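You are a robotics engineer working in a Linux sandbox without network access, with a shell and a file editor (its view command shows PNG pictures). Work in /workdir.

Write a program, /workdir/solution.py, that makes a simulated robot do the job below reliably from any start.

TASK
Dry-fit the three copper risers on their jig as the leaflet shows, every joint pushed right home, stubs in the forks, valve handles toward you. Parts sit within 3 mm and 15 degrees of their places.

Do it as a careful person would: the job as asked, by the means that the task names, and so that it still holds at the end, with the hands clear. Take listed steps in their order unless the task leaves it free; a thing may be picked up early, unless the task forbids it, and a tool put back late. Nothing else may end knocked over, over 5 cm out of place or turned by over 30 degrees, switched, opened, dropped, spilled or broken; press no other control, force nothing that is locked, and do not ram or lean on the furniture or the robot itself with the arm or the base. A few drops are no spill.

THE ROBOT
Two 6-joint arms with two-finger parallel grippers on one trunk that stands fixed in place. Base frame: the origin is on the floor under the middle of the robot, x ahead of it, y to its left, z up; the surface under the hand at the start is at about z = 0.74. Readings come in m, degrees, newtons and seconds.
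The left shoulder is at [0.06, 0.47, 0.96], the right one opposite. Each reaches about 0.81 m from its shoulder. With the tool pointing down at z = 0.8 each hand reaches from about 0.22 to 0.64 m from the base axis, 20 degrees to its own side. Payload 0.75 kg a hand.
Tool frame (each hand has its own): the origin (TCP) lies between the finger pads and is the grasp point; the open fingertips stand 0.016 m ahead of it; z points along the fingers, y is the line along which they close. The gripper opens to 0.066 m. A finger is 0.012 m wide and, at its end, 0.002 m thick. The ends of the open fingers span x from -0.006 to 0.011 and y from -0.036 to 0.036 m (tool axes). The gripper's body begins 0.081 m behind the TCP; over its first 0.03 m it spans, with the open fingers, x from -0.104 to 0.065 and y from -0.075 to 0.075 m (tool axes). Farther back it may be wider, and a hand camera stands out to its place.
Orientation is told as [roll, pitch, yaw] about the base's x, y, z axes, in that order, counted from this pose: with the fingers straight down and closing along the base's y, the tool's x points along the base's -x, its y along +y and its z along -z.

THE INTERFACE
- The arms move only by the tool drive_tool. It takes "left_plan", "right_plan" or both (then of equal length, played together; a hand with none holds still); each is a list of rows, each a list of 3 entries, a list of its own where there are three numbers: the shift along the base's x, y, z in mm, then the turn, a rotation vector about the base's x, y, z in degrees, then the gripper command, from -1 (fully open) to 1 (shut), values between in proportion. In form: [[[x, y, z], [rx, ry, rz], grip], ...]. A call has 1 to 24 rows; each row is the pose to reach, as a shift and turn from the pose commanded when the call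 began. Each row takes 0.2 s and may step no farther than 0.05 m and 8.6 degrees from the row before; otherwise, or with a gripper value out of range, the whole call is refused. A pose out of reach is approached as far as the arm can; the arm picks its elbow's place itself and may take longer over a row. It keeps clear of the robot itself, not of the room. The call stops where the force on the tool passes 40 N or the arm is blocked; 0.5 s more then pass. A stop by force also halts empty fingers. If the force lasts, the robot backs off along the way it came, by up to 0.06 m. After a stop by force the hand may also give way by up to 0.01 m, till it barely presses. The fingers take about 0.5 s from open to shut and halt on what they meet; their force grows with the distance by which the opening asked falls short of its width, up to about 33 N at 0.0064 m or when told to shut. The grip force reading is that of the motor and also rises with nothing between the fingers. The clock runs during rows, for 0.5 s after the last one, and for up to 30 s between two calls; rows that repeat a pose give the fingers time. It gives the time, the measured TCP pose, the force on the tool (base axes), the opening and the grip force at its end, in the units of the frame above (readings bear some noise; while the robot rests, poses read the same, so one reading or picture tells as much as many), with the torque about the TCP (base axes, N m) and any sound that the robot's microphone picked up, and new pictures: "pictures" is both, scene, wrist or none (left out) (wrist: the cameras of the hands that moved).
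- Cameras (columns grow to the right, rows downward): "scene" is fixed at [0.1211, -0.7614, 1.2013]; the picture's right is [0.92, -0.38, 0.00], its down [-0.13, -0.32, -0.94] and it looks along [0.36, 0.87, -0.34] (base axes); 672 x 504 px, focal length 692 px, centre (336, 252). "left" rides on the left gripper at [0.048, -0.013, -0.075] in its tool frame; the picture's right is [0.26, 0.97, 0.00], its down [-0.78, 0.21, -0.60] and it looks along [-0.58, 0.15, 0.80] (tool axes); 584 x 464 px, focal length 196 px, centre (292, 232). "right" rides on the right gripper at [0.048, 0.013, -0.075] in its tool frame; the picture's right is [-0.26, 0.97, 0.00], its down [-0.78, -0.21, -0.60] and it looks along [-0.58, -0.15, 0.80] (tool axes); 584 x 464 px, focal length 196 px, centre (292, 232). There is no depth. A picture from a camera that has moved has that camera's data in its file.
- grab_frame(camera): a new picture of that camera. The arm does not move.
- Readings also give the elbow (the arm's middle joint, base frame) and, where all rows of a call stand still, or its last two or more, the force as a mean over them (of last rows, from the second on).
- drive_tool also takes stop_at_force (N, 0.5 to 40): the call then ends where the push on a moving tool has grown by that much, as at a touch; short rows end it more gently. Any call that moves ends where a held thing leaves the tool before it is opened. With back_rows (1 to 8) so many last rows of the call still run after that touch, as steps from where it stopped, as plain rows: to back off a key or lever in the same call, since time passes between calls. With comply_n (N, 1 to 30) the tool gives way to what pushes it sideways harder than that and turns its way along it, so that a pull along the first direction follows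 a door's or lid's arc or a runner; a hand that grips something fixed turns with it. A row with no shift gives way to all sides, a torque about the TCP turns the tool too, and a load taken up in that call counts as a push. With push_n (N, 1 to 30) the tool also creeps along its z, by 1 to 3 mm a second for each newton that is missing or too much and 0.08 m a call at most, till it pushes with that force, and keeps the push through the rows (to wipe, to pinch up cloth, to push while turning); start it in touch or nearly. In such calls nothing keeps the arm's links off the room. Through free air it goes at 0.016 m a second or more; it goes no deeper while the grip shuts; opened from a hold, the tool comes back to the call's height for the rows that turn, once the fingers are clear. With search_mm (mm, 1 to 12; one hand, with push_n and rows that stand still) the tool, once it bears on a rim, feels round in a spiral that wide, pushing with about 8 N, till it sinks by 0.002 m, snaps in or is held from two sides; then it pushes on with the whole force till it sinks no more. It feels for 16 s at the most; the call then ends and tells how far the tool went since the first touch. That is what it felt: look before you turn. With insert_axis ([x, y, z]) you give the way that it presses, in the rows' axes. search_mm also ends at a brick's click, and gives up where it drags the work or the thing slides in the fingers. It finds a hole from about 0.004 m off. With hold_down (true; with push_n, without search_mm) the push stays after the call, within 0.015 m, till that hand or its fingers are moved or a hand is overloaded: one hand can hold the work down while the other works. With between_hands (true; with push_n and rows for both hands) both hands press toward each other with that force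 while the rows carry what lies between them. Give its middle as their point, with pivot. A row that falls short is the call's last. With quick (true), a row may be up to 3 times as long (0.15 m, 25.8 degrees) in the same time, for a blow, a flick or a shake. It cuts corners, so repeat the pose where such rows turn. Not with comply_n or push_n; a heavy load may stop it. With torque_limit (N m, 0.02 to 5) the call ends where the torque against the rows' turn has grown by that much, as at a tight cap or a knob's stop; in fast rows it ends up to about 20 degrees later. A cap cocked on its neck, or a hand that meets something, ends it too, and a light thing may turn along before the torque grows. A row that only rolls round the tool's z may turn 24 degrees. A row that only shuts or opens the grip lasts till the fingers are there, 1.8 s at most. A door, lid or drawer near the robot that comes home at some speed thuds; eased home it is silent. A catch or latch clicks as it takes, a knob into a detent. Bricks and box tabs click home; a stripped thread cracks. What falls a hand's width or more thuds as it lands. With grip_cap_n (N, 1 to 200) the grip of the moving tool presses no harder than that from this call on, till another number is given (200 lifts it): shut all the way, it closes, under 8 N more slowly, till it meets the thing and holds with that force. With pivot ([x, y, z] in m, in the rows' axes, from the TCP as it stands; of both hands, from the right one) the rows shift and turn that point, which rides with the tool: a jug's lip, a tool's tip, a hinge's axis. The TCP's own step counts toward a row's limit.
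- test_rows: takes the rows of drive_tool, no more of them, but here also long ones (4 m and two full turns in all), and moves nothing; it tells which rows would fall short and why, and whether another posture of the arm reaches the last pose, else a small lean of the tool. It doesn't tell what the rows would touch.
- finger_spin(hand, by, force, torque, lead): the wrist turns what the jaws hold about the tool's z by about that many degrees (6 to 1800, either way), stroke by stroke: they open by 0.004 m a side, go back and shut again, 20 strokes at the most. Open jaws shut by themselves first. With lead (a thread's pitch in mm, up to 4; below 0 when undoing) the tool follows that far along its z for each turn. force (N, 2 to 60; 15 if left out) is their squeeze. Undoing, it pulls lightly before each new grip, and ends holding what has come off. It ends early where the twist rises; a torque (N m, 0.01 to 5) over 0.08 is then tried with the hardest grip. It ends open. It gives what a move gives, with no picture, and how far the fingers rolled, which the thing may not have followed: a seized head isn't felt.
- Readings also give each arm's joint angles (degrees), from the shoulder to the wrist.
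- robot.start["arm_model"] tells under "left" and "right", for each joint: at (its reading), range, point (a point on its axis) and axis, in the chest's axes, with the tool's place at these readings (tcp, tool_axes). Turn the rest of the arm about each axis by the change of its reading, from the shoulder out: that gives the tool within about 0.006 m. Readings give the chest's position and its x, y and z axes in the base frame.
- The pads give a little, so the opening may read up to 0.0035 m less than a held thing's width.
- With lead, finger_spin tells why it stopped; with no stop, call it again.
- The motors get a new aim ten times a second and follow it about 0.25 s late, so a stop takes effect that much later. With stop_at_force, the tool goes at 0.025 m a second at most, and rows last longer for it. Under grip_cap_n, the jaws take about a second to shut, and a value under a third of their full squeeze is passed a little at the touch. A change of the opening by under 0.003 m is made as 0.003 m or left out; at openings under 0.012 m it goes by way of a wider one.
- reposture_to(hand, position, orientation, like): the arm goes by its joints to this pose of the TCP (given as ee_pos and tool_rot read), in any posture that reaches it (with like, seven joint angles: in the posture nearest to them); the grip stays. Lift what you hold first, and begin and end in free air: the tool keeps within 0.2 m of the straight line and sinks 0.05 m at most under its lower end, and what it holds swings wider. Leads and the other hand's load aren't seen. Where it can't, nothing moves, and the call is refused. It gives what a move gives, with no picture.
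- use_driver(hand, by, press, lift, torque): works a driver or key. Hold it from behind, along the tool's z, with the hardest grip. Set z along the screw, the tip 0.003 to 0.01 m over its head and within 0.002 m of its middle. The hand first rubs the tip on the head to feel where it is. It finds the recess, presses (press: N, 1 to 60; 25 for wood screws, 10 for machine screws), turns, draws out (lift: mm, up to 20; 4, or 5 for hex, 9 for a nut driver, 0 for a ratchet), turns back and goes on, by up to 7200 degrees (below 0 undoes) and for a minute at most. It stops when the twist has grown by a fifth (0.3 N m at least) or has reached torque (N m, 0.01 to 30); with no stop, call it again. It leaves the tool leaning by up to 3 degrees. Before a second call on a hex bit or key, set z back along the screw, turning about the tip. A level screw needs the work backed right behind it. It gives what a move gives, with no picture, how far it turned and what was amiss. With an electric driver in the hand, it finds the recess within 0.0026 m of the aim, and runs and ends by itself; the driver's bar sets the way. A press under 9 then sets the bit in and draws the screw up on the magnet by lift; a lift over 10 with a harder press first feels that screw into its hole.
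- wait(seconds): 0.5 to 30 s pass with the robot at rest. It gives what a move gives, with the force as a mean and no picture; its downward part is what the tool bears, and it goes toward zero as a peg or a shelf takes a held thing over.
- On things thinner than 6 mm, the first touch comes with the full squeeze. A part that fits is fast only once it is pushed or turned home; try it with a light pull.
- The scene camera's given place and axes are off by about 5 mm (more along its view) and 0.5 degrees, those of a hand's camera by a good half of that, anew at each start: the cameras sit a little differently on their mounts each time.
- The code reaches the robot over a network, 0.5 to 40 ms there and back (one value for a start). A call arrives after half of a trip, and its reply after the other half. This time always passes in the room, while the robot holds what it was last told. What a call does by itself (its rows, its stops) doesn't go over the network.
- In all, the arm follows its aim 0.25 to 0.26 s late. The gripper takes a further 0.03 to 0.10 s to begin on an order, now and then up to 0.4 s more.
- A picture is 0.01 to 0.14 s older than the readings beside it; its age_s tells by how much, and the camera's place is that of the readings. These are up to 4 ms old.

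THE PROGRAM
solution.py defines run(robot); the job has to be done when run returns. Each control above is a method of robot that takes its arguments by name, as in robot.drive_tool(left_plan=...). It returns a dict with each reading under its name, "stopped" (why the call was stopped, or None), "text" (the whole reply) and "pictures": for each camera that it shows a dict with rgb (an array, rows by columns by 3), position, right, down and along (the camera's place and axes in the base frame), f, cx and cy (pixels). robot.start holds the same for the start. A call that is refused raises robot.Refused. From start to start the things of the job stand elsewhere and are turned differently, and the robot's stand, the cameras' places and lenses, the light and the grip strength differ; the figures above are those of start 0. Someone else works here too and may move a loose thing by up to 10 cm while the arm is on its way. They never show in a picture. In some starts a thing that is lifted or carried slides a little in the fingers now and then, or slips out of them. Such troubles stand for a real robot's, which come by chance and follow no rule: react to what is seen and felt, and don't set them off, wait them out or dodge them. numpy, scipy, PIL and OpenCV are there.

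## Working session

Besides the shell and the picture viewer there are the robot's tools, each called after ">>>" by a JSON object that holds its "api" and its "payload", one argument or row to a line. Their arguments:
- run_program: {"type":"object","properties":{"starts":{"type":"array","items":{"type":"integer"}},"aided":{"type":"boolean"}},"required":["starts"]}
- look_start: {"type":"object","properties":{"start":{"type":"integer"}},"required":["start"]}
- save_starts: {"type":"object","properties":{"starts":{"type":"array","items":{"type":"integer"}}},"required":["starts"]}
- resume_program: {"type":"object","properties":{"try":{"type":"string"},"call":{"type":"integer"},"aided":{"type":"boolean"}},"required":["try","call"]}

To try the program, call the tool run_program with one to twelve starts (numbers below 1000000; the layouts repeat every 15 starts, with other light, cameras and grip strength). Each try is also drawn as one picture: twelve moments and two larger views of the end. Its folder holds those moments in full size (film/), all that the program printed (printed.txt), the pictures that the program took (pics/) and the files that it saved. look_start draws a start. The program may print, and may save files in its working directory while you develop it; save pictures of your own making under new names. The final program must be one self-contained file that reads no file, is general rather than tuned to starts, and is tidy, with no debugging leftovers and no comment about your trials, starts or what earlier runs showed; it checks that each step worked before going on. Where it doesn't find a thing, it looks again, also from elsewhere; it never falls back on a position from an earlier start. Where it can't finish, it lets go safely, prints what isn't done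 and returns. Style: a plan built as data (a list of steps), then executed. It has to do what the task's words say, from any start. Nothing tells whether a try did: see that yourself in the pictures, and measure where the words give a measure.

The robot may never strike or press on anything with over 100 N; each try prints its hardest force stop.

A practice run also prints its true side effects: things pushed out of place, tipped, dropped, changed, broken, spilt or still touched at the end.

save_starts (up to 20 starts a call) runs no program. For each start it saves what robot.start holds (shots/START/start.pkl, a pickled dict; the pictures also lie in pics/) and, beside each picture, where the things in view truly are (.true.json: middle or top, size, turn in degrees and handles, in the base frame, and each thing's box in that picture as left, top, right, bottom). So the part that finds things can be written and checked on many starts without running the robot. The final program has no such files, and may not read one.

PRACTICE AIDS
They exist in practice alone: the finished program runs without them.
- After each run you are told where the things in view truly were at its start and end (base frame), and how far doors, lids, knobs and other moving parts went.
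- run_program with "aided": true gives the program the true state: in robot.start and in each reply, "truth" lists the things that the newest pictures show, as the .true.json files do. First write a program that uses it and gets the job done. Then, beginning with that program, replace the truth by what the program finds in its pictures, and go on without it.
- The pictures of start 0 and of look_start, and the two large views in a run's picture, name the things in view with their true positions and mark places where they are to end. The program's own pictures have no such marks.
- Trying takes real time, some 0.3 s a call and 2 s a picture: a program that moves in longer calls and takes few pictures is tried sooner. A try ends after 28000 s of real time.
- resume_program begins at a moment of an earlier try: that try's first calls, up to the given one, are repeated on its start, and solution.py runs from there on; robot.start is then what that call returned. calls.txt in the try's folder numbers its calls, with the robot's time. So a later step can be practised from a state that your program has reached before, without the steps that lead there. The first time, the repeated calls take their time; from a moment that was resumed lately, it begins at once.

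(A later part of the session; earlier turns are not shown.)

```bash
cd /workdir && cat src/e_survey.py src/f_plan.py
```

```text
# ---------------------------------------------------------------- calibrating the arms

def match_features(views):
    """Features seen twice: the numbers of the two views, and the rays in their cameras' axes."""
    sift, found = cv2.SIFT_create(2500, contrastThreshold=0.02, enable_precise_upscale=True), []
    for view in views:
        grey = cv2.cvtColor(view.rgb, cv2.COLOR_RGB2GRAY)
        dark = cv2.morphologyEx((grey < 0.45 * np.median(grey)).astype(np.uint8), cv2.MORPH_OPEN, np.ones((9, 9)))
        keys, marks = sift.detectAndCompute(grey, 1 - cv2.dilate(dark, np.ones((11, 11))))
        rays = np.c_[(np.array([key.pt for key in keys]) - view.centre) / view.focus, np.ones(len(keys))]
        found.append((unit(rays), np.sqrt(marks / marks.sum(1, keepdims=True))))
    pairs, rays = [], []
    for (a, (rays_a, marks_a)), (b, (rays_b, marks_b)) in itertools.combinations(enumerate(found), 2):
        alike, rows = marks_a @ marks_b.T, np.arange(len(marks_a))
        best = alike.argmax(1)
        first, mutual = alike[rows, best], alike.argmax(0)[best] == rows
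        alike[rows, best] = 0
        sure = mutual & (1 - first < 0.5 * (1 - alike.max(1)))
        pairs.append(np.tile((a, b), (sure.sum(), 1)))
        rays.append(np.stack([rays_a[sure], rays_b[best[sure]]], 1))
    return np.vstack(pairs), np.vstack(rays)


def calibrate(arms, views):
    """Find the joints' offsets and the cameras' mounts that make matching rays meet. Gives the points where they do."""
    pairs, rays = match_features(views)
    scale = np.tile([2 * DEG] * 6 + [3 * MM] * 3 + [0.3 * DEG] * 3, 2)

    def cast(state):
        for arm, values in zip(arms, (state * scale).reshape(2, 12)):
            arm.offset, arm.mount = values[:6], values[6:]
        for view in views:
            view.T = view.arm.camera(view.counted + view.arm.offset)
        T = np.array([view.T for view in views])[pairs]
        return T[..., :3, 3], np.einsum("nkij,nkj->nki", T[..., :3, :3], rays)

    def misses(state):
        eyes, ways = cast(state)
        normals = np.cross(unit(eyes[:, 1] - eyes[:, 0])[:, None], ways)
        return (normals[:, 0] * ways[:, 1]).sum(1) / norm(norm(normals))

    state, crowd = np.zeros(24), np.bincount(pairs @ (len(views), 1))[pairs @ (len(views), 1)]
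    for blur in np.geomspace(3 * DEG, 0.1 * DEG, 14):
        miss = misses(state)
        J = np.stack([(misses(state + 1e-3 * e) - miss) / 1e-3 for e in np.eye(24)], 1)
        weighted = J.T / ((blur ** 2 + miss ** 2) ** 2 / blur ** 2 * (1 + crowd / 30))
        state -= np.linalg.solve(weighted @ J + np.eye(24), weighted @ miss + state)
    sound = np.abs(misses(state)) < 0.15 * DEG
    if sound.sum() < 500:
        raise Trouble("too few features match between the pictures")
    eyes, ways = (a[sound] for a in cast(state))
    normal = np.cross(ways[:, 0], ways[:, 1])
    far = (np.cross(eyes[:, 1] - eyes[:, 0], ways[:, 1]) * normal).sum(1) / (normal * normal).sum(1)
    return (eyes[:, 0] + far[:, None] * ways[:, 0])[(norm(normal) > 0.2) & (far > 0.05)]


# ---------------------------------------------------------------- finding the furniture

def find_jig(views):
    """The jig's frame: first by its red, blue and green labels, then by its outline."""
    chart, size = shift((0.3, -0.4, BENCH_HEIGHT + BOARD * MM)), (200, 320)
    x, y, yaw = grid(np.arange(size[0]), np.arange(size[1]), np.arange(-20, 21, 4) * DEG)
    seen, score = sum(view.from_above(view.unscreened, chart, size) for view in views), 1
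    for riser, tone, sign, least in (("hot", 1, 1, 0.8), ("cold", 2, -1, 0.25), ("return", 1, -1, 0.5)):
        share = sum(view.from_above((sign * view.tones[..., tone] > least) * view.unscreened, chart, size) for view in views)
        share = cv2.blur(share / (seen + 2), (19, 5)) - cv2.blur(share / (seen + 2), (31, 17))
        label = np.c_[y, x] + (turn(2, yaw) @ (-68, RISERS[riser], 0))[:, 1::-1] * MM / CELL
        score = score * sample(share, label).clip(0)
    best = score.argmax()
    jig = Thing("jig", JIG, chart @ frame(turn(2, yaw[best]), (x[best] * CELL, y[best] * CELL, 0)))
    for doubt in (4, 2):
        share = fit(views, [jig], {jig: spread(np.eye(3), doubt, doubt / 8 * np.array([1, 1, 3]))}, shaky=(0.3, 0.08))[jig]
    if share < 0.4:
        raise Trouble("the jig is not to be seen")
    return jig.T


def wedge(foot, ys):
    """The room taken by a leaflet that leans back from a line on the bench."""
    return Hull([(foot + x, y, z) for x, z in ((0, -BOARD), (300, -BOARD), (300, 270), (166, 270)) for y in ys], False)


NEIGHBOURS += [Shape(wedge(102, (314, 800))), Shape(wedge(73, (-800, -280)))]
LEAFLET = Shape(wedge(-2, (-228, 228)))


def find_leaflet(points, jig):
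    """The frame of the leaflet's foot, from the printed features behind the jig."""
    points = apply(inv(jig), points)
    points = points[(points[:, 0] > 0.04) & (np.abs(points[:, 1]) < 0.28) & (np.abs(points[:, 2] - 0.12) < 0.12)]
    points = points[::len(points) // 800 + 1]
    yaw, foot = grid(np.arange(-25, 25, 0.5) * DEG, np.arange(0.02, 0.3, 2 * MM))
    ahead = np.c_[np.cos(yaw), np.sin(yaw)] @ points[:, :2].T - (points[:, 2] + BOARD * MM) * np.tan(30 * DEG)
    near = np.abs(ahead - foot[:, None]) < 4 * MM
    best = near.sum(1).argmax()
    middle = np.percentile(points[near[best]] @ turn(2, yaw[best])[:, 1], (2, 98)).mean()
    return jig @ frame(turn(2, yaw[best])) @ shift((foot[best], middle, 0))


# ---------------------------------------------------------------- finding the parts

SIZE, LAYER, LAYERS = (204, 284), 6 * MM, 17


def opaque(things):
    """The things whose shapes are true enough to tell what they hide."""
    return [thing for thing in things if thing.shape in (JIG, RACK, FLANGE, *KINDS.values())]


def on_bench(part, mm):
    """The spread of a part that rests on the bench. A standing valve may have tipped onto its handle."""
    if "valve" in part.name and part.T[2, 2] > 0.9:
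        return spread(part.T[:3, :3], (mm, mm, 0.8), (1, 6, 6), -11 * MM * part.T[:3, 0])
    spin = 0.1 if part.shape.spins_freely(part.T) else 6
    return spread(np.eye(3), (mm, mm, 0.8), (0.5, 0.5, spin), part.middle - part.T[:3, 3])


class Chart:
    """How solid the space over the bench is: what shows as mat or wood from most sides is empty."""

    def __init__(self, views, jig):
        self.views, self.holes, self.T = views, jig @ RACK_HOLES, jig @ shift(np.array([-308, -320, -BOARD]) * MM)
        woods = [Thing("", Shape(shape.solids[0]), jig) for shape in (CRADLE, JIG, RACK)]
        tops = [wood.shape.solids[0].corners[:, 2].max() + BOARD * MM for wood in woods]
        empty, seen = np.zeros((2, LAYERS, *SIZE), np.float32)
        for view in views:
            masks, redness = [view.covered([wood]) for wood in woods], view.tones[..., 1] * view.unscreened
            mat = view.like_most(redness < -0.15, 0.12, 0.27)
            wood = view.like_most((redness > 0.15) & np.any(masks, 0), 0.06, 0.15)
            grounds = list(itertools.accumulate([mat] + [wood * mask for mask in masks], np.maximum))
            telling = view.unscreened * (1 - view.covered([Thing("", LABELS, jig)]))
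            for k, z in enumerate((np.arange(LAYERS) + 0.6) * LAYER):
                empty[k] += view.from_above(grounds[np.searchsorted(tops, z)] * telling, self.T @ shift(z * Z), SIZE)
                seen[k] += view.from_above(telling, self.T @ shift(z * Z), SIZE)
        self.solid = np.pad((np.exp(-5 * empty / (seen + 1)) - 0.4) * (seen > 1.5), ((0, 5), (0, 0), (0, 0)))
        self.floor = np.zeros(SIZE)
        for wood, top in zip(woods, tops):
            self.floor[self.cells(wood, 0)[1:]] = top

    def cells(self, thing, margin):
        """The cells within a margin of a thing."""
        corners = apply(inv(self.T) @ thing.T, np.vstack([s.corners for s in thing.shape.solids])) / (CELL, CELL, LAYER)
        x, y, k = grid(*[np.arange(max(int(low) - 2, 0), min(int(high) + 3, size))
                         for low, high, size in zip(corners.min(0), corners.max(0), (*SIZE, LAYERS))])
        inside = thing.shape.distance(apply(inv(thing.T) @ self.T, np.c_[x, y, k + 0.6] * (CELL, CELL, LAYER))) < margin
        return k[inside], x[inside], y[inside]

    def lacks(self, part):
        values = self.solid[self.cells(part, -1.5 * MM)]
        return len(values) > 0 and values.mean() < -0.25

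    def explain(self, things):
        """Leave out what is known, and list the spots where something else stands on a floor."""
        taken = np.zeros(self.solid.shape, bool)
        for thing in things:
            taken[self.cells(thing, 1.5 * MM)] = True
        self.unknown, floor = self.solid * ~taken, np.rint(self.floor / LAYER).astype(int)
        spots = np.take_along_axis(self.unknown, floor[None] + 1, 0)[0] > 0
        self.spots = np.c_[np.argwhere(spots), floor[spots]]

    def guesses(self, kind, rest, highest, count, tried):
        """The poses in which a resting part stands out best from its surroundings, with that contrast."""
        cells = np.stack(grid(np.arange(-24, 25), np.arange(-24, 25), np.arange(15)), 1)
        points = (cells + 0.6 * Z) * (CELL, CELL, LAYER)
        outside = kind.distance(apply(inv(rest), points))
        anchor = shift(-points[(outside < 0) & (cells[:, 2] == 1)].mean(0) * (1, 1, 0))
        core, shell = (RNG.permutation(points[mask])[:150] for mask in (outside < -MM, np.abs(outside - 5 * MM) < 2 * MM))
        weights = np.float32(np.r_[np.full(len(core), 1 / len(core)), np.full(len(shell), -1 / len(shell))])
        turns = frame(turn(2, np.arange(0, 1 if kind.spins_freely(rest) else 360, 8) * DEG)) @ anchor
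        spots, strides = self.spots[self.spots[:, 2] <= highest], np.array([SIZE[1], 1, SIZE[0] * SIZE[1]])
        steps = [np.rint(apply(T, np.vstack([core, shell])) / (CELL, CELL, LAYER) - 0.6 * Z).astype(int) for T in turns]
        scores = np.array([self.unknown.take((spots @ strides)[:, None] + step @ strides, mode="wrap") @ weights
                           for step in steps])
        feet = np.c_[spots[:, :2] * CELL, self.floor[spots[:, 0], spots[:, 1]]]
        poses, scores = self.T @ shift(feet) @ turns[scores.argmax(0)] @ rest, scores.max(0)
        middles = placed(poses, kind.middle)
        for middle in tried:
            scores[norm(middles - middle) < 6 * MM] = 0
        while count and scores.max(initial=0) > 0.05:
            best, count = scores.argmax(), count - 1
            tried.append(middles[best])
            yield poses[best], scores[best]
            scores[norm(middles - middles[best]) < (15 if kind.round else 8) * MM] = 0

    def outlined(self, part, things):
        """Fit a resting part in the views that show it best. Gives the share of its outline found, less if barely seen."""
        points = apply(part.T, part.shape.skin[::len(part.shape.skin) // 12])
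        shown = {view: np.mean(view.frames(points) & ~hidden(points, view.eye, view.screens[:2] + things))
                 for view in self.views}
        views = sorted(shown, key=lambda view: -shown[view] ** 2 / norm(view.eye - part.middle))[:6]
        share = fit(views, things, {part: on_bench(part, 2.5)}, shaky=(0.4, 0.1), reach=8)[part]
        return share * min(sum(shown.values()) / 1.8, 1)

    def handle_colour(self, valve):
        points = apply(valve.T, valve.shape.solids[-1].surface(4 * MM))
        colours = np.vstack([sample(view.colours, view.pixels(points))[view.frames(points)] for view in self.views])
        tones = np.log(colours) @ TONES
        return "red" if (tones[:, 1] > 0.9).sum() > (tones[:, 2] < -0.35).sum() else "blue"


def find_parts(chart, wanted, known, anyhow):
    """Look for parts by name: in their usual rests on the bench or in their holders, or else in any rest, on the jig too."""
    guesses, found, tried, screens = [], {}, {}, opaque(known)
    for effort in (3, 4, 6, 9):
        sure = [part for part, share in found.items() if share > 0.54]
        chart.explain(known + sure)
        for name in sorted(set(wanted)):
            kind, count = KINDS[name], wanted.count(name) - sum(part.name == name for part in sure)
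            poses = [(hole, 0.7) for hole in chart.holes if name == "medium tube" and effort < 5]
            for i, rest in enumerate(kind.rests if anyhow else kind.rests[:name != "medium tube"]):
                if count:
                    poses += chart.guesses(kind, rest, 4 if anyhow else 1, count + effort, tried.setdefault((name, i), []))
            for pose, contrast in poses:
                part = Thing(name, kind, pose)
                share = chart.outlined(part, screens + [other for other in found if not overlap(part, [other], 3 * MM)])
                solid = [thing for thing in known if thing.shape is not RACK or name != "medium tube"]
                if share > 0.42 + 0.08 * anyhow and not overlap(part, solid, 4 * MM):
                    if "valve" not in name or chart.handle_colour(part) in name:
                        guesses.append((share + 0.3 * contrast, part, share))
        found = {}
        for _, part, share in sorted(guesses, key=lambda guess: -guess[0]):
            room = wanted.count(part.name) - sum(other.name == part.name for other in found)
            if room > 0 and not overlap(part, found, 3 * MM):
                found[part] = share
    return list(found)


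# ---------------------------------------------------------------- planning

BERTHS = (28 * MM, 15 * MM, 15 * MM, 8 * MM)
GAPE, ROOM = 11 * MM, 2.5 * MM
BACK_OFF = 40 * MM
CLEARING, DETOUR = 9, 4


def route(arm, goal, things, berth):
    """Postures that lead to the goal and give the things a berth, found on a random road map; or None."""
    ends = np.array([arm.q, goal])
    tips, opening = arm.pose(ends)[:, :3, 3], max(arm.width, 0)
    at_ends = arm.movers(ends, opening)
    touched = [thing for thing in things if clearance(at_ends, [thing], MM).min() < 0]
    groups = [[thing for thing in things if thing not in touched]] + [[thing] for thing in touched]
    leeways = [clearance(at_ends, group, berth) - 1.5 * MM for group in groups]

    def sound(q):
        """Near the ends the berth narrows to what it is there."""
        movers, gain = arm.movers(q, opening), 0.15 * norm(arm.pose(q)[:, None, :3, 3] - tips)
        return np.all([clearance(movers, group, berth) >= (leeway + gain).min(1).clip(max=berth - 2 * MM)
                       for group, leeway in zip(groups, leeways)], axis=0)

    def between(a, b):
        travel = norm(np.diff(arm.pose(np.linspace(a, b, 6))[:, :3, 3], axis=0)).sum() + 0.12 * np.abs(b - a)[3:].max()
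        return np.linspace(a, b, int(travel / (9 * MM)) + 2)[1:]

    @cache
    def is_open(*edge):
        return sound(between(*nodes[list(edge)])).all()

    nodes = ends
    if is_open(0, 1):
        return between(*ends)
    share = np.clip(RNG.uniform(-0.4, 1.4, (300, 1)), 0, 1)
    share = np.clip(share + RNG.normal(size=(300, 6)) * share * (1 - share), 0, 1)
    T = arm.pose(ends[0] + share * (ends[1] - ends[0]))
    up, back, inward = RNG.uniform(-0.3, 1, (3, 300, 1)).clip(0) ** 2 * np.array([0.24, 0.14, 0.18])[:, None, None]
    nodes = arm.solve(shift(up * Z - back * T[:, :3, 2] + inward * unit(arm.shoulder - T[:, :3, 3]) * (1, 1, 0)) @ T)
    nodes = np.vstack([nodes[np.isfinite(strain(nodes)) & (up + back + inward > 15 * MM)[:, 0]], PARK])
    nodes = np.vstack([ends, nodes[sound(nodes)]])
    lengths = norm((nodes[:, None] - nodes) * (0.5, 0.5, 0.35, 0.15, 0.2, 0.1)) ** 2 + 0.08 ** 2
    for _ in range(120):
        previous, path = dijkstra(lengths, indices=1, return_predecessors=True)[1], [0]
        if previous[0] < 0:
            break
        while path[-1] != 1:
            path.append(previous[path[-1]])
        shut = [edge for edge in zip(path, path[1:]) if not is_open(*edge)]
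        for a, b in shut:
            lengths[a, b] = lengths[b, a] = 0
            lengths[[a, b]] *= 1.1
        if not shut:
            legs = []
            while len(path) > 1:
                far = next(i for i in range(len(path) - 1, 0, -1) if is_open(path[0], path[i]))
                legs.append(between(nodes[path[0]], nodes[path[far]]))
                path = path[far:]
            return np.vstack(legs)
    return None


class Station:
    """Where a part is taken or left: the poses it may have there, each at a cost, and the shifts of its way in and out.

    `fixed` things must not be touched; `movable` ones can be cleared away first, at a price.
    `snags` are arms and tool frames that have led to trouble.
    `care` prices a graze, and a stretched arm, which is less exact.
    `dip` lets the lower finger of a hand that leans sideways reach the bench before the jaws are shut.
    """

    def __init__(self, kind, poses, way, bench, fixed, movable, snags, costs=0.0, care=0, dip=0):
        self.kind, self.poses, self.way, self.bench, self.fixed, self.movable = kind, poses, way, bench, fixed, movable
        self.snags, self.costs, self.care, self.dip, self.tables = snags, costs + np.zeros(len(poses)), care, dip, {}

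    def tools(self, grasps, poses):
        """Tool frames and the jaws' openings, for pairs of grasp and pose numbers."""
        return self.poses[poses] @ self.kind.grasps.tool[grasps], self.kind.grasps.width[grasps] + GAPE

    def stops(self, grasps, poses):
        """The same on the whole way in and out."""
        T, openings = self.tools(grasps, poses)
        frames = [T @ shift(-back * BACK_OFF * Z) for back in (0, 0.4, 1)] + [shift(offset) @ T for offset in self.way]
        return np.vstack(frames), np.concatenate([openings] * 3 + [openings - GAPE] * len(self.way))

    @cached_property
    def pairs(self):
        """The pairs of grasp and pose that keep the hand off the bench, their tool frames and their costs."""
        upward = self.kind.grasps.tool[:, :3, 2] @ self.poses[:, 2, :3].T
        grasps, poses = np.nonzero(upward < 0.35)
        T, openings = self.tools(grasps, poses)
        height = lowest(inv(self.bench) @ T, openings)
        keep = height > -self.dip * np.abs(T[:, 2, 1])
        costs = self.costs[poses] + 2 * np.clip(1 - height / (4 * MM), 0, None) ** 2
        return grasps[keep], poses[keep], T[keep], costs[keep]

    def table(self, arm):
        """Cost of each grasp at each pose, by reach alone at first, and which have been checked for room."""
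        if arm not in self.tables:
            grasps, poses, T, costs = self.pairs
            for tool in (tool for owner, tool in self.snags if owner is arm):
                costs = costs + 4 * np.exp(-(((T - tool)[:, :3] / (0.7, 0.7, 0.7, 40 * MM)) ** 2).sum((1, 2)))
            near = norm(T[:, :3, 3] - HAND * T[:, :3, 2] - arm.shoulder) < UPPER + FORE
            cost = np.full((len(self.kind.grasps), len(self.poses)), np.inf)
            q = arm.solve(T[near])
            cost[grasps[near], poses[near]] = costs[near] + strain(q) + self.care * (25 * DEG / (q[:, 2] - CRANK)) ** 2
            self.tables[arm] = cost, np.zeros(cost.shape, bool)
        return self.tables[arm]

    def check(self, arm, grasps):
        """Add the cost of the way and of tight room to the best poses of some grasps."""
        cost, checked = self.table(arm)
        grasps, poses = np.repeat(grasps, min(3, len(self.poses))), np.argsort(cost[grasps], 1, "stable")[:, :3].ravel()
        fresh = ~checked[grasps, poses] & np.isfinite(cost[grasps, poses])
        grasps, poses = grasps[fresh], poses[fresh]
        if fresh.any():
            T, openings = self.stops(grasps, poses)
            q = arm.solve(T)
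            strains, movers = strain(q).reshape(-1, len(grasps)), arm.movers(np.nan_to_num(q), openings, False)
            cost[grasps, poses] += strains.max(0) - strains[0] + 6 * np.clip(np.nan_to_num(
                np.ptp(q.reshape(-1, len(grasps), 6), axis=0).max(1)) - 35 * DEG, 0, None)
            for things, least, price in ((self.fixed, -2 * MM, np.inf), (self.movable, ROOM, CLEARING)):
                room = clearance(movers, things, 7 * MM).reshape(-1, len(grasps)).min(0)
                tight = 5 * (1 - room / (7 * MM)) ** 3 + 2 * self.care * (room < 0)
                cost[grasps, poses] += np.where(room > least, tight, price)
            checked[grasps, poses] = True


class Visit:
    """A hand's call at a station: the part's pose, the tool's frame, the jaws' opening, its sweep and what lies in it."""

    def __init__(self, station, arm, grasp, pose):
        pair = np.array([grasp]), np.array([pose])
        (self.tool,), (self.opening,) = station.tools(*pair)
        T, openings = station.stops(*pair)
        movers = arm.movers(arm.solve(T), openings, False)
        self.pose, self.way = station.poses[pose], station.way
        self.sweep = np.vstack([placed(frames[:, None], shape.bunches.mean(1)).reshape(-1, 3) for shape, frames in movers])
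        self.blockers = [thing for thing in station.movable if clearance(movers, [thing], 2 * ROOM).min() <= ROOM]


Move = namedtuple("Move", "cost arm grasp visits")


def bound(arms, stations, merit):
    return min((merit + sum(station.table(arm)[0].min(1) for station in stations)).min() for arm in arms)


def choose_grasp(arms, stations, merit, limit=np.inf):
    """The cheapest arm and grasp that serve all the stations, if cheaper than the limit."""
    best = None
    for arm in sorted(arms, key=lambda arm: bound([arm], stations, merit)):
        tables = [station.table(arm) for station in stations]
        while True:
            total = merit + sum(cost.min(1) for cost, _ in tables)
            order = np.argsort(total)[:min(16, (total < limit).sum())]
            if not len(order):
                break
            grasp = order[0]
            poses = [cost[grasp].argmin() for cost, _ in tables]
            unchecked = [station for station, (_, checked), pose in zip(stations, tables, poses) if not checked[grasp, pose]]
            if not unchecked:
                visits = [Visit(station, arm, grasp, pose) for station, pose in zip(stations, poses)]
                limit, best = total[grasp], Move(total[grasp], arm, grasp, visits)
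                break
            unchecked[0].check(arm, order)
    return best


def viewpoints(arm, probes, things, screens, taste, distances, count=50000):
    """Postures from which the camera sees the probes well, the best first. `taste` prices the directions toward the eye."""
    spot, lens = probes.mean(0), twisted(arm.lens, arm.mount)
    way, far = unit(RNG.normal(size=(count, 3))), np.exp(RNG.uniform(*np.log(distances), count))
    eyes = spot + way * far[:, None]
    R = leaning(*RNG.uniform((-180, 0, -180), (180, 105, 180), (count, 3)).T * DEG)
    sight = lens[:3, :3] @ unit(np.c_[RNG.uniform(-0.8, 0.8, count), RNG.uniform(-0.8, 0.2, count), np.ones(count)]).T
    R = swing((R @ sight.T[..., None])[..., 0], -way) @ R
    T = frame(R, eyes - R @ lens[:3, 3])
    q = arm.solve(T)
    cost = strain(q) + taste(way) + (far / distances[0]) ** 2 + 0.15 * norm(np.nan_to_num(q) - arm.q)
    order, found = np.argsort(cost)[:np.isfinite(cost).sum()], []
    for batch in np.array_split(order[:1500], 10) + np.array_split(order[1500::5], 10):
        if not len(batch) or len(found) > 3 and cost[batch[0]] > min(found)[0]:
            break
        room = clearance(arm.movers(q[batch], arm.width), things, 25 * MM)
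        batch, room = batch[room > 10 * MM], room[room > 10 * MM]
        local = placed(inv(T[batch])[:, None], probes)
        unseen = (hidden(probes + 0 * local, eyes[batch, None], screens)
                  | hidden(local, lens[:3, 3], fingers(arm.width), 3 * MM)
                  | (np.abs(project(lens, 1, local)) > (1.3, 1.05)).any(-1))
        found += zip(cost[batch] + 8 * unseen.mean(1) + (1 - room / (25 * MM)) ** 2, batch)
    return [q[i] for _, i in sorted(found)[:4]]
```

```bash
cd /workdir && cat src/g_job.py
```

```text
# ---------------------------------------------------------------- the plan

class Step(namedtuple("Step", "part riser base")):
    """A part goes on a riser, into or onto its base."""

    @property
    def key(self):
        return self.riser, self.part

    @property
    def below(self):
        return self.riser, self.base

    def __str__(self):
        return f"{self.part} of the {self.riser} riser"


PLAN = [
    Step("medium tube", "cold", "flange"), Step("medium tube", "hot", "flange"), Step("medium tube", "return", "flange"),
    Step("tee", "cold", "medium tube"), Step("tee", "hot", "medium tube"), Step("elbow", "return", "medium tube"),
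    Step("long tube", "cold", "tee"), Step("long tube", "hot", "tee"), Step("long tube", "return", "elbow"),
    Step("cap", "cold", "long tube"), Step("cap", "hot", "long tube"), Step("cap", "return", "long tube"),
    Step("short tube", "cold", "tee"), Step("short tube", "hot", "tee"),
    Step("blue valve", "cold", "short tube"), Step("red valve", "hot", "short tube"),
    Step("arrester", "cold", "blue valve"), Step("arrester", "hot", "red valve"),
]

MOUNTING = [("mount", step) for step in PLAN]
AGENDA = ([("survey",), ("tow",), ("make_room",), *MOUNTING[:6], ("make_room",), *MOUNTING[6:]]
          + [("review", step) for part in ("blue valve", "red valve", "arrester", "cap")
             for step in PLAN if step.part == part])

# First views of the left hand (x, y, z in cm; azimuth, tilt, roll in degrees); the right hand mirrors them.
SURVEY = [(34, 18, 93, -30, 5, 0), (45, 27, 93, 20, 30, -60), (42, 14, 93, 5, 55, 0), (36, -2, 93, -20, 40, -40),
          (52, 8, 94, -15, 58, -150), (54, 22, 94, 10, 50, -160), (43, 2, 93, -55, 35, 120), (33, 8, 93, -50, 15, 90),
          (50, 8, 93, -85, 60, 0), (44, 0, 96, -75, 80, -20)]
# Stretches of the bench to look over, from the jig (mm), and the room that things not yet seen may take.
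ZONES = [(-230, 290), (-210, 150), (-70, 140), (-40, 270), (70, 220), (60, 50), (40, -170), (-200, -170), (-190, 0)]
UNSEEN = Shape(box((200, 900), (-900, 900), (700, 860), False),
               Hull([(x, y, z) for x, z in ((560, 740), (900, 740), (900, 1100), (770, 1100)) for y in (-900, 900)], False))
CLUTTER = Shape(box((-312, 200), (-400, 400), (-BOARD, 66), False))


def reviews(riser, *parts):
    """The tasks of looking at those of the named parts that a riser has."""
    return [("review", step) for part in parts for step in PLAN if step.key == (riser, part)]


def is_level(T):
    return abs(T[2, 2]) < 0.5


def ring(radius, z=0):
    return turn(2, np.arange(6) * np.pi / 3)[:, :, 0] * radius + z * Z


# ---------------------------------------------------------------- knowing the bench

class Surveyor(Body):
    """Keeps the map: the fixtures, the loose parts, and the mounted ones with their places, by riser and name."""

    def __init__(self, robot):
        super().__init__(robot)
        self.fixtures, self.loose, self.mounted, self.places = [Thing("bench", UNSEEN, np.eye(4))], [], {}, {}
        self.vanished, self.confirmed, self.snags, self.errand = [], [], [], None

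    def things(self, *but):
        return [thing for thing in [*self.fixtures, *self.mounted.values(), *self.loose] if thing not in but]

    def go(self, arm, *goals):
        """Move to the first of these postures to which there is a clear way; the narrower the way, the slower."""
        for berth, q in itertools.product(BERTHS, goals):
            path = route(arm, q, self.things(arm.held) + self.other(arm).things(), berth)
            if path is not None:
                return self.move({arm: path}, berth + 4 * MM)
        raise NoWay(f"the {arm.name} arm finds no clear way")

    def park(self, *arms):
        """Bring arms to their rest. If one is hemmed in by the other, that goes first."""
        for arm in arms:
            if np.abs(arm.q - PARK).max() > 5 * DEG:
                try:
                    self.go(arm, PARK)
                except NoWay:
                    self.go(self.other(arm), PARK)
                    self.go(arm, PARK)

    def look(self, arm):
        """A new picture. Loose parts in whose places it shows the bare mat are noted."""
        view = View(self.robot.grab_frame(camera=arm.name)["pictures"][arm.name], arm, self.other(arm))
        self.vanished += [part for part in self.loose if view.frames(part.middle) and view.mat_share(part) > 0.85
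                          and not hidden(part.middle[None], view.eye, opaque(self.things(part)), 5 * MM)]
        return view

    def take_stock(self):
        for part in self.vanished:
            if part in self.loose and part not in self.confirmed:
                raise Lost(part)

    def photograph(self):
        """The first pictures, each time from a slightly different height."""
        self.move({arm: PARK for arm in self.arms})
        views, lift = [], RNG.uniform(0, 1.5)
        for arm in self.arms:
            for x, y, z, azimuth, tilt, roll in SURVEY:
                R = leaning(-arm.sign * azimuth * DEG, tilt * DEG, -arm.sign * roll * DEG)
                self.go(arm, arm.solve(frame(R, np.array([x, -arm.sign * y, z + lift]) / 100)))
                views.append(self.look(arm))
            self.park(arm)
        return views

    def furnish(self, jig, points):
        self.jig, self.bench = Thing("jig", JIG, jig), jig @ shift(-BOARD * MM * Z)
        self.fixtures = [Thing("bench", BENCH, jig), self.jig, Thing("plinth", PLINTH, np.eye(4)),
                         Thing("leaflet", LEAFLET, find_leaflet(points, jig))]
        self.fixtures += [Thing("furniture", shape, jig) for shape in (RACK, CRADLE, *NEIGHBOURS)]
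        for riser, place in FLANGES.items():
            self.places[riser, "flange"] = jig @ place
            self.mounted[riser, "flange"] = Thing("flange", FLANGE, self.places[riser, "flange"])
        for part, riser, base in PLAN:
            self.places[riser, part] = self.places[riser, base] @ outlet(base, part)
        self.landmarks = [self.jig, *self.mounted.values()]

    def missing(self):
        have = Counter(thing.name for thing in self.things())
        return list((Counter(step.part for step in PLAN) - have).elements())

    def scout(self, spots, slant):
        """Look down on spots of the bench, each from a direction taken by chance."""
        views, clutter = [], Thing("clutter", CLUTTER, self.jig.T)
        self.fixtures.append(clutter)
        for spot in spots:
            arm, wish = self.left if spot[1] > 0 else self.right, unit(Z + slant * ring(1)[RNG.integers(6)])
            try:
                self.park(self.other(arm))
                self.go(arm, *viewpoints(arm, spot + ring(70 * MM), self.things(), self.things(clutter),
                                         lambda way: 8 * (1 - way @ wish), (0.16, 0.25)))
                views.append(self.look(arm))
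            except Trouble:
                continue
        self.fixtures.remove(clutter)
        return views

    def search(self, views=(), near=None):
        """Find the missing parts: near a spot, if there is one to suspect, then all over the bench."""
        self.park(*self.arms)
        views, zones = list(views), apply(self.bench, np.c_[ZONES, np.full(len(ZONES), 10)] * MM)
        rounds = [(zones, 0.2, near is not None), (zones, 0.7, near is not None), (zones, 0.7, True)]
        if near is not None:
            rounds[1] = rounds[0]
            rounds[0] = (np.r_[near[:2], BENCH_HEIGHT + 10 * MM] + ring(50 * MM)[[0, 2, 3, 5]], 0.5, True)
        for spots, slant, anyhow in rounds:
            views += self.scout(spots, slant)
            chart = Chart(views, self.jig.T)
            self.loose = [part for part in self.loose if not chart.lacks(part)]
            self.loose += find_parts(chart, self.missing(), self.things(), anyhow)
            if not self.missing():
                break
        self.park(*self.arms)

    def survey(self):
        views = self.photograph()
        points = calibrate(self.arms, views)
        self.furnish(find_jig(views), points)
        self.search(views)


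# ---------------------------------------------------------------- choosing what to do

class Planner(Surveyor):
    """Finds grasps, and places on the bench to change them."""

    def station(self, part, poses, way, built, **options):
        fixed = self.fixtures[1:] + [thing for thing in built or self.mounted.values() if thing is not part]
        movable = [thing for thing in self.loose if thing is not part]
        return Station(part.shape, poses, way, self.bench, fixed, movable, self.snags, **options)

    def resting(self, part, T, built=None, far=False):
        """The station of a part that rests at T. If that is far off, the hand may lean well over to the side."""
        kind, spins = part.shape, np.zeros(1)
        poses = shift(max(-apply(inv(self.bench) @ T, kind.skin)[:, 2].min(), 0) * Z) @ T @ kind.likenesses
        if kind.spins_freely(T):
            spins = np.arange(0, 360, 10) * DEG
        elif kind.round:
            spins = np.add.outer((0, 180), np.arange(-30, 31, 5) if far else (-10, 0, 10)).ravel() * DEG
            poses = poses @ frame(turn(2, np.arctan2(poses[:, 2, 1], poses[:, 2, 0])))
        poses = (poses[:, None] @ frame(turn(2, spins))).reshape(-1, 4, 4)
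        stubs = [thing for thing in built or self.mounted.values() if is_level(thing.T)]
        roofed = clearance([(kind, shift(np.outer((30, 45), MM * Z)) @ T)], stubs, 20 * MM).min() < 15 * MM
        way = [8 * MM * Z] if roofed else [15 * MM * Z, 45 * MM * Z]
        return self.station(part, poses, way, built, costs=3 * roofed, dip=9 * MM * far)

    def source(self, part, built=None):
        return self.resting(part, part.T, built, min(norm(part.middle - arm.shoulder) for arm in self.arms) > 0.64)

    def target(self, part, step, built=None):
        """The station at a step's joint. A stub comes down into its fork, and the jaws close level on what lies level."""
        place = self.places[step.key]
        poses = place @ frame(turn(2, np.arange(0, 360, 6) * DEG if part.shape.round else np.zeros(1)))
        axis, up = place[:3, 2] * MM, self.bench[:3, 2] * MM
        if not is_level(place):
            return self.station(part, poses, [-axis, 14 * axis, 28 * axis], built, care=4)
        way = [-6 * axis, 17 * axis, 18 * axis + 24 * up if step.part == "long tube" else 28 * axis]
        costs = 20 * np.abs(poses[:, 2, 1]) ** (2 if step.part == "long tube" else 3)
        return self.station(part, poses, way, built, costs=costs, care=4)

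    def built_before(self, step):
        """The flanges and the parts that are to be in place before a step."""
        return self.landmarks[1:] + [Thing(name, KINDS[name], self.places[riser, name])
                                     for name, riser, _ in PLAN[:PLAN.index(step)]]

    def free_spots(self, part, shunned):
        """The roomiest spots in front of the jig, off the sweep of the shunned visits: left, middle and right."""
        x, y = grid(np.arange(-270, -140, 10), np.arange(-220, 290, 10))
        spots = apply(self.bench, np.c_[x, y, 0 * x] * MM)
        gaps = [thing.shape.distance(apply(inv(thing.T), spots + 5 * MM * Z)) for thing in self.things(part)[1:]]
        gaps += [norm((spots[:, None] + 40 * MM * Z - visit.sweep) * (1, 1, 0.6)).min(1) - 25 * MM for visit in shunned]
        room = np.min(gaps + [(x + 330) * MM], 0)
        merit = np.minimum(room, norm(part.shape.half) + 45 * MM) - 0.1 * np.abs(spots[:, 0] - 0.38)
        sides = np.digitize(spots[:, 1], (-0.06, 0.08)) + 9 * (room < 23 * MM)
        return [spots[sides == side][merit[sides == side].argmax()] for side in range(3) if side in sides]

    def stages(self, part, built=None, shunned=()):
        """The stations where a part may be set down."""
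        kind = part.shape
        rests = kind.rests[:{"tee": 2, "elbow": 1}.get(part.name, 2 if abs(part.T[2, 2]) < 0.9 else 1)]
        poses = [frame(self.bench[:3, :3] @ turn(2, yaw * DEG), spot) @ rest
                 for spot in self.free_spots(part, shunned) for rest in rests
                 for yaw in range(0, 1 if kind.spins_freely(rest) else 180 if "tube" in part.name else 360, 20)]
        room = clearance([(kind, np.reshape(poses, (-1, 4, 4)))], self.things(part)[1:], 15 * MM)
        return [self.resting(part, T, built) for T in itertools.compress(poses, room > 14 * MM)]

    def staging(self, part, step, limit=np.inf, shunned=()):
        """The best move that sets a part down where it can be taken for its step, or failing that, anywhere."""
        kind, built = part.shape, self.built_before(step)
        source, stages, target = self.source(part), self.stages(part, built, shunned), self.target(part, step, built)
        onward, best = [(target, kind.joining)] + ([] if limit < np.inf else [(None, 0)]), None
        if not choose_grasp(self.arms, [source], kind.carrying, limit):
            return None
        for goal, merit in onward:
            bounds = [bound(self.arms, [source, stage], kind.carrying)
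                      + (bound(self.arms, [stage, goal], merit) if goal else 0) for stage in stages]
            for rank, i in enumerate(np.argsort(bounds)):
                if bounds[i] + 0.1 * rank < limit:
                    second = choose_grasp(self.arms, [stages[i], goal], merit, limit) if goal else Move(20, None, None, None)
                    first = second and choose_grasp(self.arms, [source, stages[i]], kind.carrying, limit - second.cost)
                    if first:
                        best = first._replace(cost=first.cost + second.cost)
                        limit = best.cost
            if best:
                return best
        return None

    def next_move(self, step):
        """The part to take for a step, the move, and whether that move goes to the joint."""
        parts = [part for part in self.loose if part.name == step.part]
        if not parts:
            raise Missing(f"no {step.part} is to be found")
        target, best, limit = self.target(parts[0], step), None, np.inf
        for part in parts:
            target = self.target(part, step) if self.crowds_jig(part) or self.crowds_jig(parts[0]) else target
            move = choose_grasp(self.arms, [self.source(part), target], part.shape.joining, limit)
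            if move:
                best, limit = (part, move, True), move.cost
        ideal = choose_grasp(self.arms, [target], parts[0].shape.joining)
        if not ideal:
            raise Trouble(f"no hand can reach the {step.riser} riser with a {step.part}")
        for part in parts:
            move = limit - DETOUR > ideal.cost + 1.5 and self.staging(part, step, limit - DETOUR)
            if move:
                best, limit = (part, move, False), move.cost + DETOUR
        if not best:
            raise Lost(parts[0], "lies where no hand can take it")
        return best

    def towing(self, valve, step):
        """The long tube to tow a valve by, the move, and the shortest haul along the jig that brings it in easy reach."""
        poses, up, options = self.places[step.key] @ frame(turn(2, np.arange(0, 360, 6) * DEG)), MM * Z, []
        for side in (1, -1):
            hauls = (self.jig.T[:3, :3] @ (3, side * length, 0) * MM for length in range(60, 240, 20))
            haul = next((haul for haul in hauls if choose_grasp(
                self.arms, [self.resting(valve, shift(0.9 * haul) @ valve.T)], valve.shape.carrying, 3)), None)
            track = [] if haul is None else [(valve.shape, shift(np.outer(np.linspace(0.1, 1, 10), haul)) @ valve.T)]
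            if not track or clearance(track, [*self.fixtures[1:], *self.mounted.values()], ROOM).min() < 0:
                continue
            way = [-up, 14 * up, haul / 2, haul, haul + 28 * up, 28 * up]
            for tube in (part for part in self.loose if part.name == "long tube"):
                stations = [self.source(tube), self.station(tube, poses, way, None)]
                if move := choose_grasp(self.arms, stations, tube.shape.joining):
                    move.visits[1].blockers += [part for part in self.loose if part is not valve
                                                and clearance(track, [part], 10 * MM).min() < 10 * MM]
                    options.append((tube, move, haul))
        if not options:
            raise Trouble(f"the {valve.name} cannot be brought within reach")
        return min(options, key=lambda option: option[1].cost)

    def crowds_jig(self, part):
        x, y, _ = apply(inv(self.jig.T), part.middle)
        return x > -0.14 and abs(y) < 0.3

    def last_use(self, part):
        return [step for step in PLAN if step.part == part.name][-1]

    def shut_in(self, part):
        """Whether the risers will make a part much harder to take by the time it is needed."""
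        now, later = (choose_grasp(self.arms, [self.source(part, built)], part.shape.carrying)
                      for built in (None, self.built_before(self.last_use(part))))
        return bool(now) and (not later or later.cost > now.cost + 2)
```

```bash
cd /workdir && sed -n 1,290p src/h_work.py
```

```text
# ---------------------------------------------------------------- handling parts

class Handler(Planner):
    """Takes loose parts and sets them down."""

    def sights(self, arm, part):
        """Correct a resting part's place by a look from close by. Tells whether it is there."""
        view = self.look(arm)
        share = fit([view], opaque(self.things()), {part: on_bench(part, 3)}, shaky=(0.01, 0.01))[part]
        return share > 0.35 and view.mat_share(part) < 0.3

    def approach(self, arm, visit):
        """Bring the open hand to where it starts in on a part."""
        self.park(self.other(arm))
        self.set_jaws(arm, visit.opening)
        self.errand = arm, visit.tool
        self.go(arm, arm.solve(visit.tool @ shift(-BACK_OFF * Z)))

    def bring(self, arm, visit):
        """Bring the held part to where its way in begins."""
        self.errand = arm, visit.tool
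        self.go(arm, arm.solve(shift(visit.way[-1]) @ visit.pose @ inv(arm.grip)))

    def headroom(self, tool, opening):
        """How far the gripper is above the bench."""
        return lowest((inv(self.bench) @ tool)[None], opening)[0]

    def grip(self, arm, part, grasp, tool):
        """Shut the jaws on a part and check its width. A finger that meets the bench is kept lightly on it meanwhile."""
        width, room = part.shape.grasps.width[grasp], self.headroom(tool, arm.opening)
        clear = shift((MM - room) * Z) @ tool if room < 0 else tool
        self.slide(arm, clear)
        self.settle(arm, clear, np.zeros(3), tool[:3, 2], 1.2 * MM, 1.5 * MM)
        if room < 0:
            self.push(arm, tool, Z, 1.5)
            self.set_jaws(arm, width + 4 * MM)
        self.set_jaws(arm, 0)
        if abs(arm.width - width) > 4.5 * MM:
            self.let_go(arm, width)
            raise Lost(part)
        arm.held, arm.grasp, arm.grip = part, grasp, inv(part.shape.grasps.tool[grasp])
        arm.gauge, arm.bias = arm.width, np.eye(4)

    def let_go(self, arm, width=0):
        arm.held = None
        self.ease(arm)
        self.set_jaws(arm, min(max(arm.width + 2 * MM, width) + GAPE, OPEN))
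        self.slide(arm, arm.pose() @ shift(-BACK_OFF * Z))

    def take(self, part, move):
        arm, visit = move.arm, move.visits[0]
        part.T = visit.pose
        self.approach(arm, visit)
        if not self.sights(arm, part):
            if part not in self.confirmed:
                raise Lost(part)
            part.T = visit.pose
        self.grip(arm, part, move.grasp, part.T @ inv(visit.pose) @ visit.tool)
        self.slide(arm, shift(visit.way[-1]) @ arm.pose())

    def in_grip(self, arm, doubt):
        """The spread of a held part. A cap is too short to show its tilt, and too light to turn in the jaws."""
        tool, degrees = arm.pose(), 0.5 if arm.held.name == "cap" else np.multiply((2, 3, 2), doubt)
        return spread(tool[:3, :3], np.multiply((2, 1, 2), doubt), degrees, tool[:3, 3] - arm.held.T[:3, 3])

    def set_down(self, arm, visit):
        """Lower the held part till it bears lightly on the bench, and leave it there."""
        part, tool = arm.held, visit.pose @ inv(arm.grip)
        self.bring(arm, visit)
        self.slide(arm, shift(5 * MM * Z) @ tool)
        self.push(arm, shift(-min(self.headroom(tool, 0), 2.5 * MM) * Z) @ tool, Z, 1.5)
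        rest = shift((part.middle - apply(visit.pose, part.shape.middle)) * (1, 1, 0)) @ visit.pose
        self.let_go(arm)
        part.T = rest

    def stow(self, arm):
        """Set the held part down anywhere, as it is held."""
        merit = np.where(np.arange(len(arm.held.shape.grasps)) == arm.grasp, 0, np.inf)
        moves = [move for stage in self.stages(arm.held) if (move := choose_grasp([arm], [stage], merit))]
        if not moves:
            raise Trouble(f"there is no place to set the {arm.held.name} down")
        self.set_down(arm, min(moves, key=lambda move: move.cost).visits[0])

    def unblocked(self, part, move, chosen=(), visits=()):
        """The part and its move, or those of a part that has to be moved out of the way first."""
        chosen, visits = [*chosen, part], [*visits, *move.visits]
        for thing in (thing for visit in move.visits for thing in visit.blockers if thing not in chosen):
            if clearing := self.staging(thing, self.last_use(thing), shunned=visits):
                return self.unblocked(thing, clearing, chosen, visits)
        return part, move

    def carry(self, part, move):
        self.take(part, move)
        self.set_down(move.arm, move.visits[1])

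    def fetch(self, step):
        """Get a part for a step into a hand, held as the joint needs it. Gives the hand's move."""
        for _ in range(8):
            self.take_stock()
            wanted, move, direct = self.next_move(step)
            part, move = self.unblocked(wanted, move)
            if direct and part is wanted:
                self.take(part, move)
                return move
            self.carry(part, move)
        raise Trouble(f"the {step.part} does not come to hand")

    def make_room(self):
        """Move the parts that the risers would shut in to where they stay in reach."""
        for wanted in [part for part in self.loose if self.crowds_jig(part)]:
            while self.crowds_jig(wanted) and self.shut_in(wanted) and (move := self.staging(wanted, self.last_use(wanted))):
                self.carry(*self.unblocked(wanted, move))


# ---------------------------------------------------------------- making joints

GAP, FORK, ROUNDS = 4 * MM, 48 * MM, 45
ROCKING = ((0, 0), (2.5, 1), (-2.5, -1), (0, 2), (2.5, -2), (-2.5, 2), (0, -2), (2.5, 1), (-2.5, -1))
# How far a stub is left pushed back (mm) and dipped (degrees). An elbow holds its stub up only if it leans back.
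POISE = {"cold": (1, 1), "hot": (1, 1), "return": (2.3, 1.5)}
STIR = (0.5, 0.7, 0.7, 0.7, 0.5)
SPIRAL = (*np.linspace(0.5, 2.2, 13), 1.6, 0.8)


def apart(T, seat):
    """How far a part's end is out from its seat, and how far aside."""
    x, y, z = (inv(seat) @ T)[:3, 3]
    return z, np.hypot(x, y)


def progress(part, seat):
    out, aside = apart(part.T, seat)
    sunk = depth(part.name) - out
    return "entered" if sunk > 2.5 * MM and aside < max(3.5 * MM, 0.7 * sunk) else "outside"


def across(T):
    """The level direction across a level part: a turn about it lifts the part's outer end."""
    return unit(np.cross(T[:3, 2], Z))


def shows_bore(view, T):
    """Whether a picture shows a stub's dark bore where a cap at T has its face."""
    face, side = (view.pixels(apply(T, ring(radius * MM, z * MM))) for radius, z in ((2, 14), (6, 4)))
    return (unit(view.eye - T[:3, 3]) @ T[:3, 2] > 0.25 and sample(view.unscreened, face).all()
            and sample(view.rgb, face).mean() < 0.22 * sample(view.rgb, side).mean())


class Fitter(Handler):
    """Joins a held part to its riser under the other hand's camera."""

    def side_view(self, arm, place, heights, eyes, things, screens, nearest, slant=0.15):
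        """Bring a camera to where it sees a part at some heights from the side, across the lines of sight of other eyes."""
        probes = apply(place, np.vstack([ring(9 * MM, z) for z in heights]))
        sights = unit(np.reshape(eyes, (-1, 3)) - probes.mean(0))
        self.go(arm, *viewpoints(arm, probes, things, screens, lambda way: 4 * (way @ place[:3, 2] - slant) ** 2
                                 + 4 * ((way @ sights.T) ** 2).sum(1), (nearest, 0.3)))

    def watch(self, arm, step, visit, spent=()):
        """Post the other hand's camera at a joint, clear of all that the holding hand is to do there."""
        part, seat = arm.held, visit.pose
        tool = seat @ inv(arm.grip)
        stops = [arm.things(arm.solve(T)) for T in (shift(visit.way[1]) @ tool, tool, tool @ shift(-BACK_OFF * Z))]
        self.side_view(self.other(arm), seat, (6 * MM, 24 * MM), [apply(tool, EYE), *spent],
                       self.things() + sum(stops, arm.things()) + [Thing(part.name, part.shape, seat)],
                       opaque(self.things(part, self.mounted[step.below])) + stops[0], 0.09)

    def on_riser(self, key, doubt):
        """Put a mounted part at its place, to be fitted from there. Gives its spread, with `doubt` along x, y and z."""
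        part = self.mounted[key]
        part.T = self.places[key]
        if part.name == "flange":
            return spread(np.eye(3), 0.3, 0.2)
        spin = 0.1 if part.shape.spins_freely(part.T) else 4
        return spread(np.eye(3), doubt, (2, 3, spin), part.middle - part.T[:3, 3])

    def measure(self, arm, step, pose, doubt):
        """Fit the held part and the one that takes it in both cameras. Gives the seat, as the holding arm counts it."""
        part, base = arm.held, self.mounted[step.below]
        views = [self.look(arm), self.look(self.other(arm))]
        loose = {base: self.on_riser(step.below, (3.5 if is_level(pose) else 1.5, 1.5, 1)), part: self.in_grip(arm, doubt)}
        believed = views[0].T
        views[0].T = twisted(believed, 0.6 * twist_between(believed, inv(arm.bias) @ believed))
        part.T = views[0].T @ inv(believed) @ part.T
        shares = fit(views, opaque(self.things()), loose, [thing for thing in self.landmarks if thing is not base])
        socket = base.T @ outlet(step.base, step.part)
        if step.part == "cap" and progress(part, socket) == "entered":
            part.T = frame(swing(part.T[:3, 2], socket[:3, 2]) @ part.T[:3, :3], apply(socket, apart(part.T, socket)[0] * Z))
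            sliding = spread(part.T[:3, :3], (0.4, 0.4, 2), 1.5)
            shares |= fit(views, opaque(self.things()), {part: sliding}, shaky=(0.01, 0.01))
        arm.bias = believed @ inv(views[0].T)
        part.T = arm.bias @ part.T
        arm.grip = inv(arm.pose()) @ part.T
        if shares[base] < 0.35 or shares[part] < 0.3:
            return None
        mouth, axis = apply(socket, depth(step.part) * Z), pose[:3, 2]
        if step.part == "long tube":
            fork = apply(self.places[step.riser, "flange"], -FORK * X)
            axis = unit(unit((fork - mouth) * (1, 1, 0)) + 2 * DEG * Z)
        elif step.part == "cap":
            axis = base.T[:3, 2]
        return arm.bias @ frame(swing(pose[:3, 2], axis) @ pose[:3, :3], mouth - depth(step.part) * axis)

    def hover(self, arm, seat, out, lift=0):
        """Hold the part so far out from its seat."""
        T = shift(lift * Z) @ seat @ shift(out * Z) @ inv(arm.grip)
        if norm(twist_between(arm.pose(), T) / np.repeat((10 * MM, 4 * DEG), 3)) > 1:
            self.slide(arm, T, 6 * MM)
        self.settle(arm, T, arm.grip[:3, 3], seat[:3, 2], 1.2 * MM, 2 * MM)
        if norm((arm.held.T - T @ arm.grip)[:3, 3]) > 6 * MM:
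            self.ease(arm)
            raise Trouble("something is in the way at the joint")

    def advance(self, arm, seat, out, force, radii=()):
        """Push the held part on till it is so far out from its seat. Tells how far out it is."""
        self.push(arm, seat @ shift(out * Z) @ inv(arm.grip), seat[:3, 2], force, radii)
        return apart(arm.held.T, seat)[0]

    def peck(self, arm, seat, place, firm):
        """Try the part in the mouth; on a firm mouth, feel round for it. Tells whether it seems to have gone in."""
        mouth = depth(arm.held.name)
        plunge = max(6 * MM - apart(place, seat)[0], 3.5 * MM) if is_level(seat) else (2 if firm else 4.5) * MM
        self.hover(arm, seat, mouth + GAP)
        out = self.advance(arm, seat, mouth - min(plunge, 6 * MM), 0.5)
        if firm and out > mouth - 2.5 * MM:
            out = self.advance(arm, seat, mouth - 2 * MM, 2.5, SPIRAL)
        return out < mouth - 2.5 * MM

    def press_down(self, arm, step, seat, place):
        """Push an entered part, and all under it, to the bottom of their sockets."""
        seat = seat @ shift(min(apart(place, seat)[0] + MM, 0) * Z)
        if self.advance(arm, seat, MM, 2, STIR) < 6 * MM:
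            self.advance(arm, seat, -0.5 * MM, 5, STIR)
        self.lay(arm, step, place)

    def press_in(self, arm, step, place):
        """Rock an entered stub or cap in by short steps till the riser, leaning back, yields no more; then right it."""
        side, pitch = across(place), 0.5 if step.part == "cap" else 3
        out, drift, stalls = apart(arm.held.T, place)[0], 0, 0
        for yaw, nod in ROCKING:
            line = twisted(place, np.r_[-drift * side, (yaw * Z + (pitch + nod) * side) * DEG])
            self.advance(arm, line, out - 3.5 * MM, 2.5, STIR)
            before, out = out, apart(arm.held.T, place)[0]
            drift = np.clip(drift + 0.5 * (arm.held.T - place)[:3, 3] @ side, -3 * MM, 3 * MM)
            stalls = (stalls + 1) * (before - out < 0.8 * MM)
            if out < -6 * MM or stalls > 2 * (out > -3.5 * MM):
                break
        self.lay(arm, step, place, max(out + 4 * MM, 0))

    def lay(self, arm, step, place, out=0):
        """Hold an entered part at ease, in line with its place, and so right the riser. A level one stays so far out."""
        if is_level(place):
            lean, dip = POISE[step.riser]
            fork = place[:3, 3] - place[:3, 2] * (place[:3, 2] @ (place - arm.bias @ self.jig.T)[:3, 3] - FORK)
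            rest = frame(from_rotvec(-dip * DEG * across(place)), fork) @ shift(-fork) @ place @ shift((out - lean * MM) * Z)
        else:
            rest = place @ shift(apart(arm.held.T, place)[0] * Z)
        for _ in range(3):
            self.slide(arm, rest @ inv(arm.grip), 3 * MM, free=False)
            if norm((arm.held.T - rest)[:3, 3]) < MM:
                return

    def join(self, arm, step, visit, doubt):
        """Measure and act by turns till the held part is pressed home. When that drags on, watch from elsewhere.

        Tells how the part was last seen: home, entered or outside.
        """
        mouth, level, state = depth(step.part), is_level(visit.pose), progress(arm.held, visit.pose)
        rest, skew, spent, stale, presses, watches, setbacks = None, np.zeros(3), [], np.inf, 0, 0, 0
        for left in reversed(range(ROUNDS)):
            if setbacks > 7:
                break
            try:
                if stale > 6 and watches < 6:
                    watches, doubt = watches + 1, max(doubt, 1.5)
                    self.watch(arm, step, visit, spent)
                    spent, stale = spent[-1:] + [self.other(arm).camera()[:3, 3]], 0
                seat = self.measure(arm, step, visit.pose, doubt)
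                if seat is None:
                    doubt, stale, setbacks = 3, stale + 4, setbacks + 1
                    continue
                (out, aside), place, state = apart(arm.held.T, seat), arm.bias @ visit.pose, progress(arm.held, seat)
                doubt, stale, setbacks = 1, stale + 1, max(setbacks - 0.5, 0)
                if state == "entered" and presses and out < 1.5 * MM:
                    if level or apart(arm.held.T, place)[1] > MM:
                        self.lay(arm, step, place)
                    return "home"
                if not left or state == "entered" and presses > 5:
```

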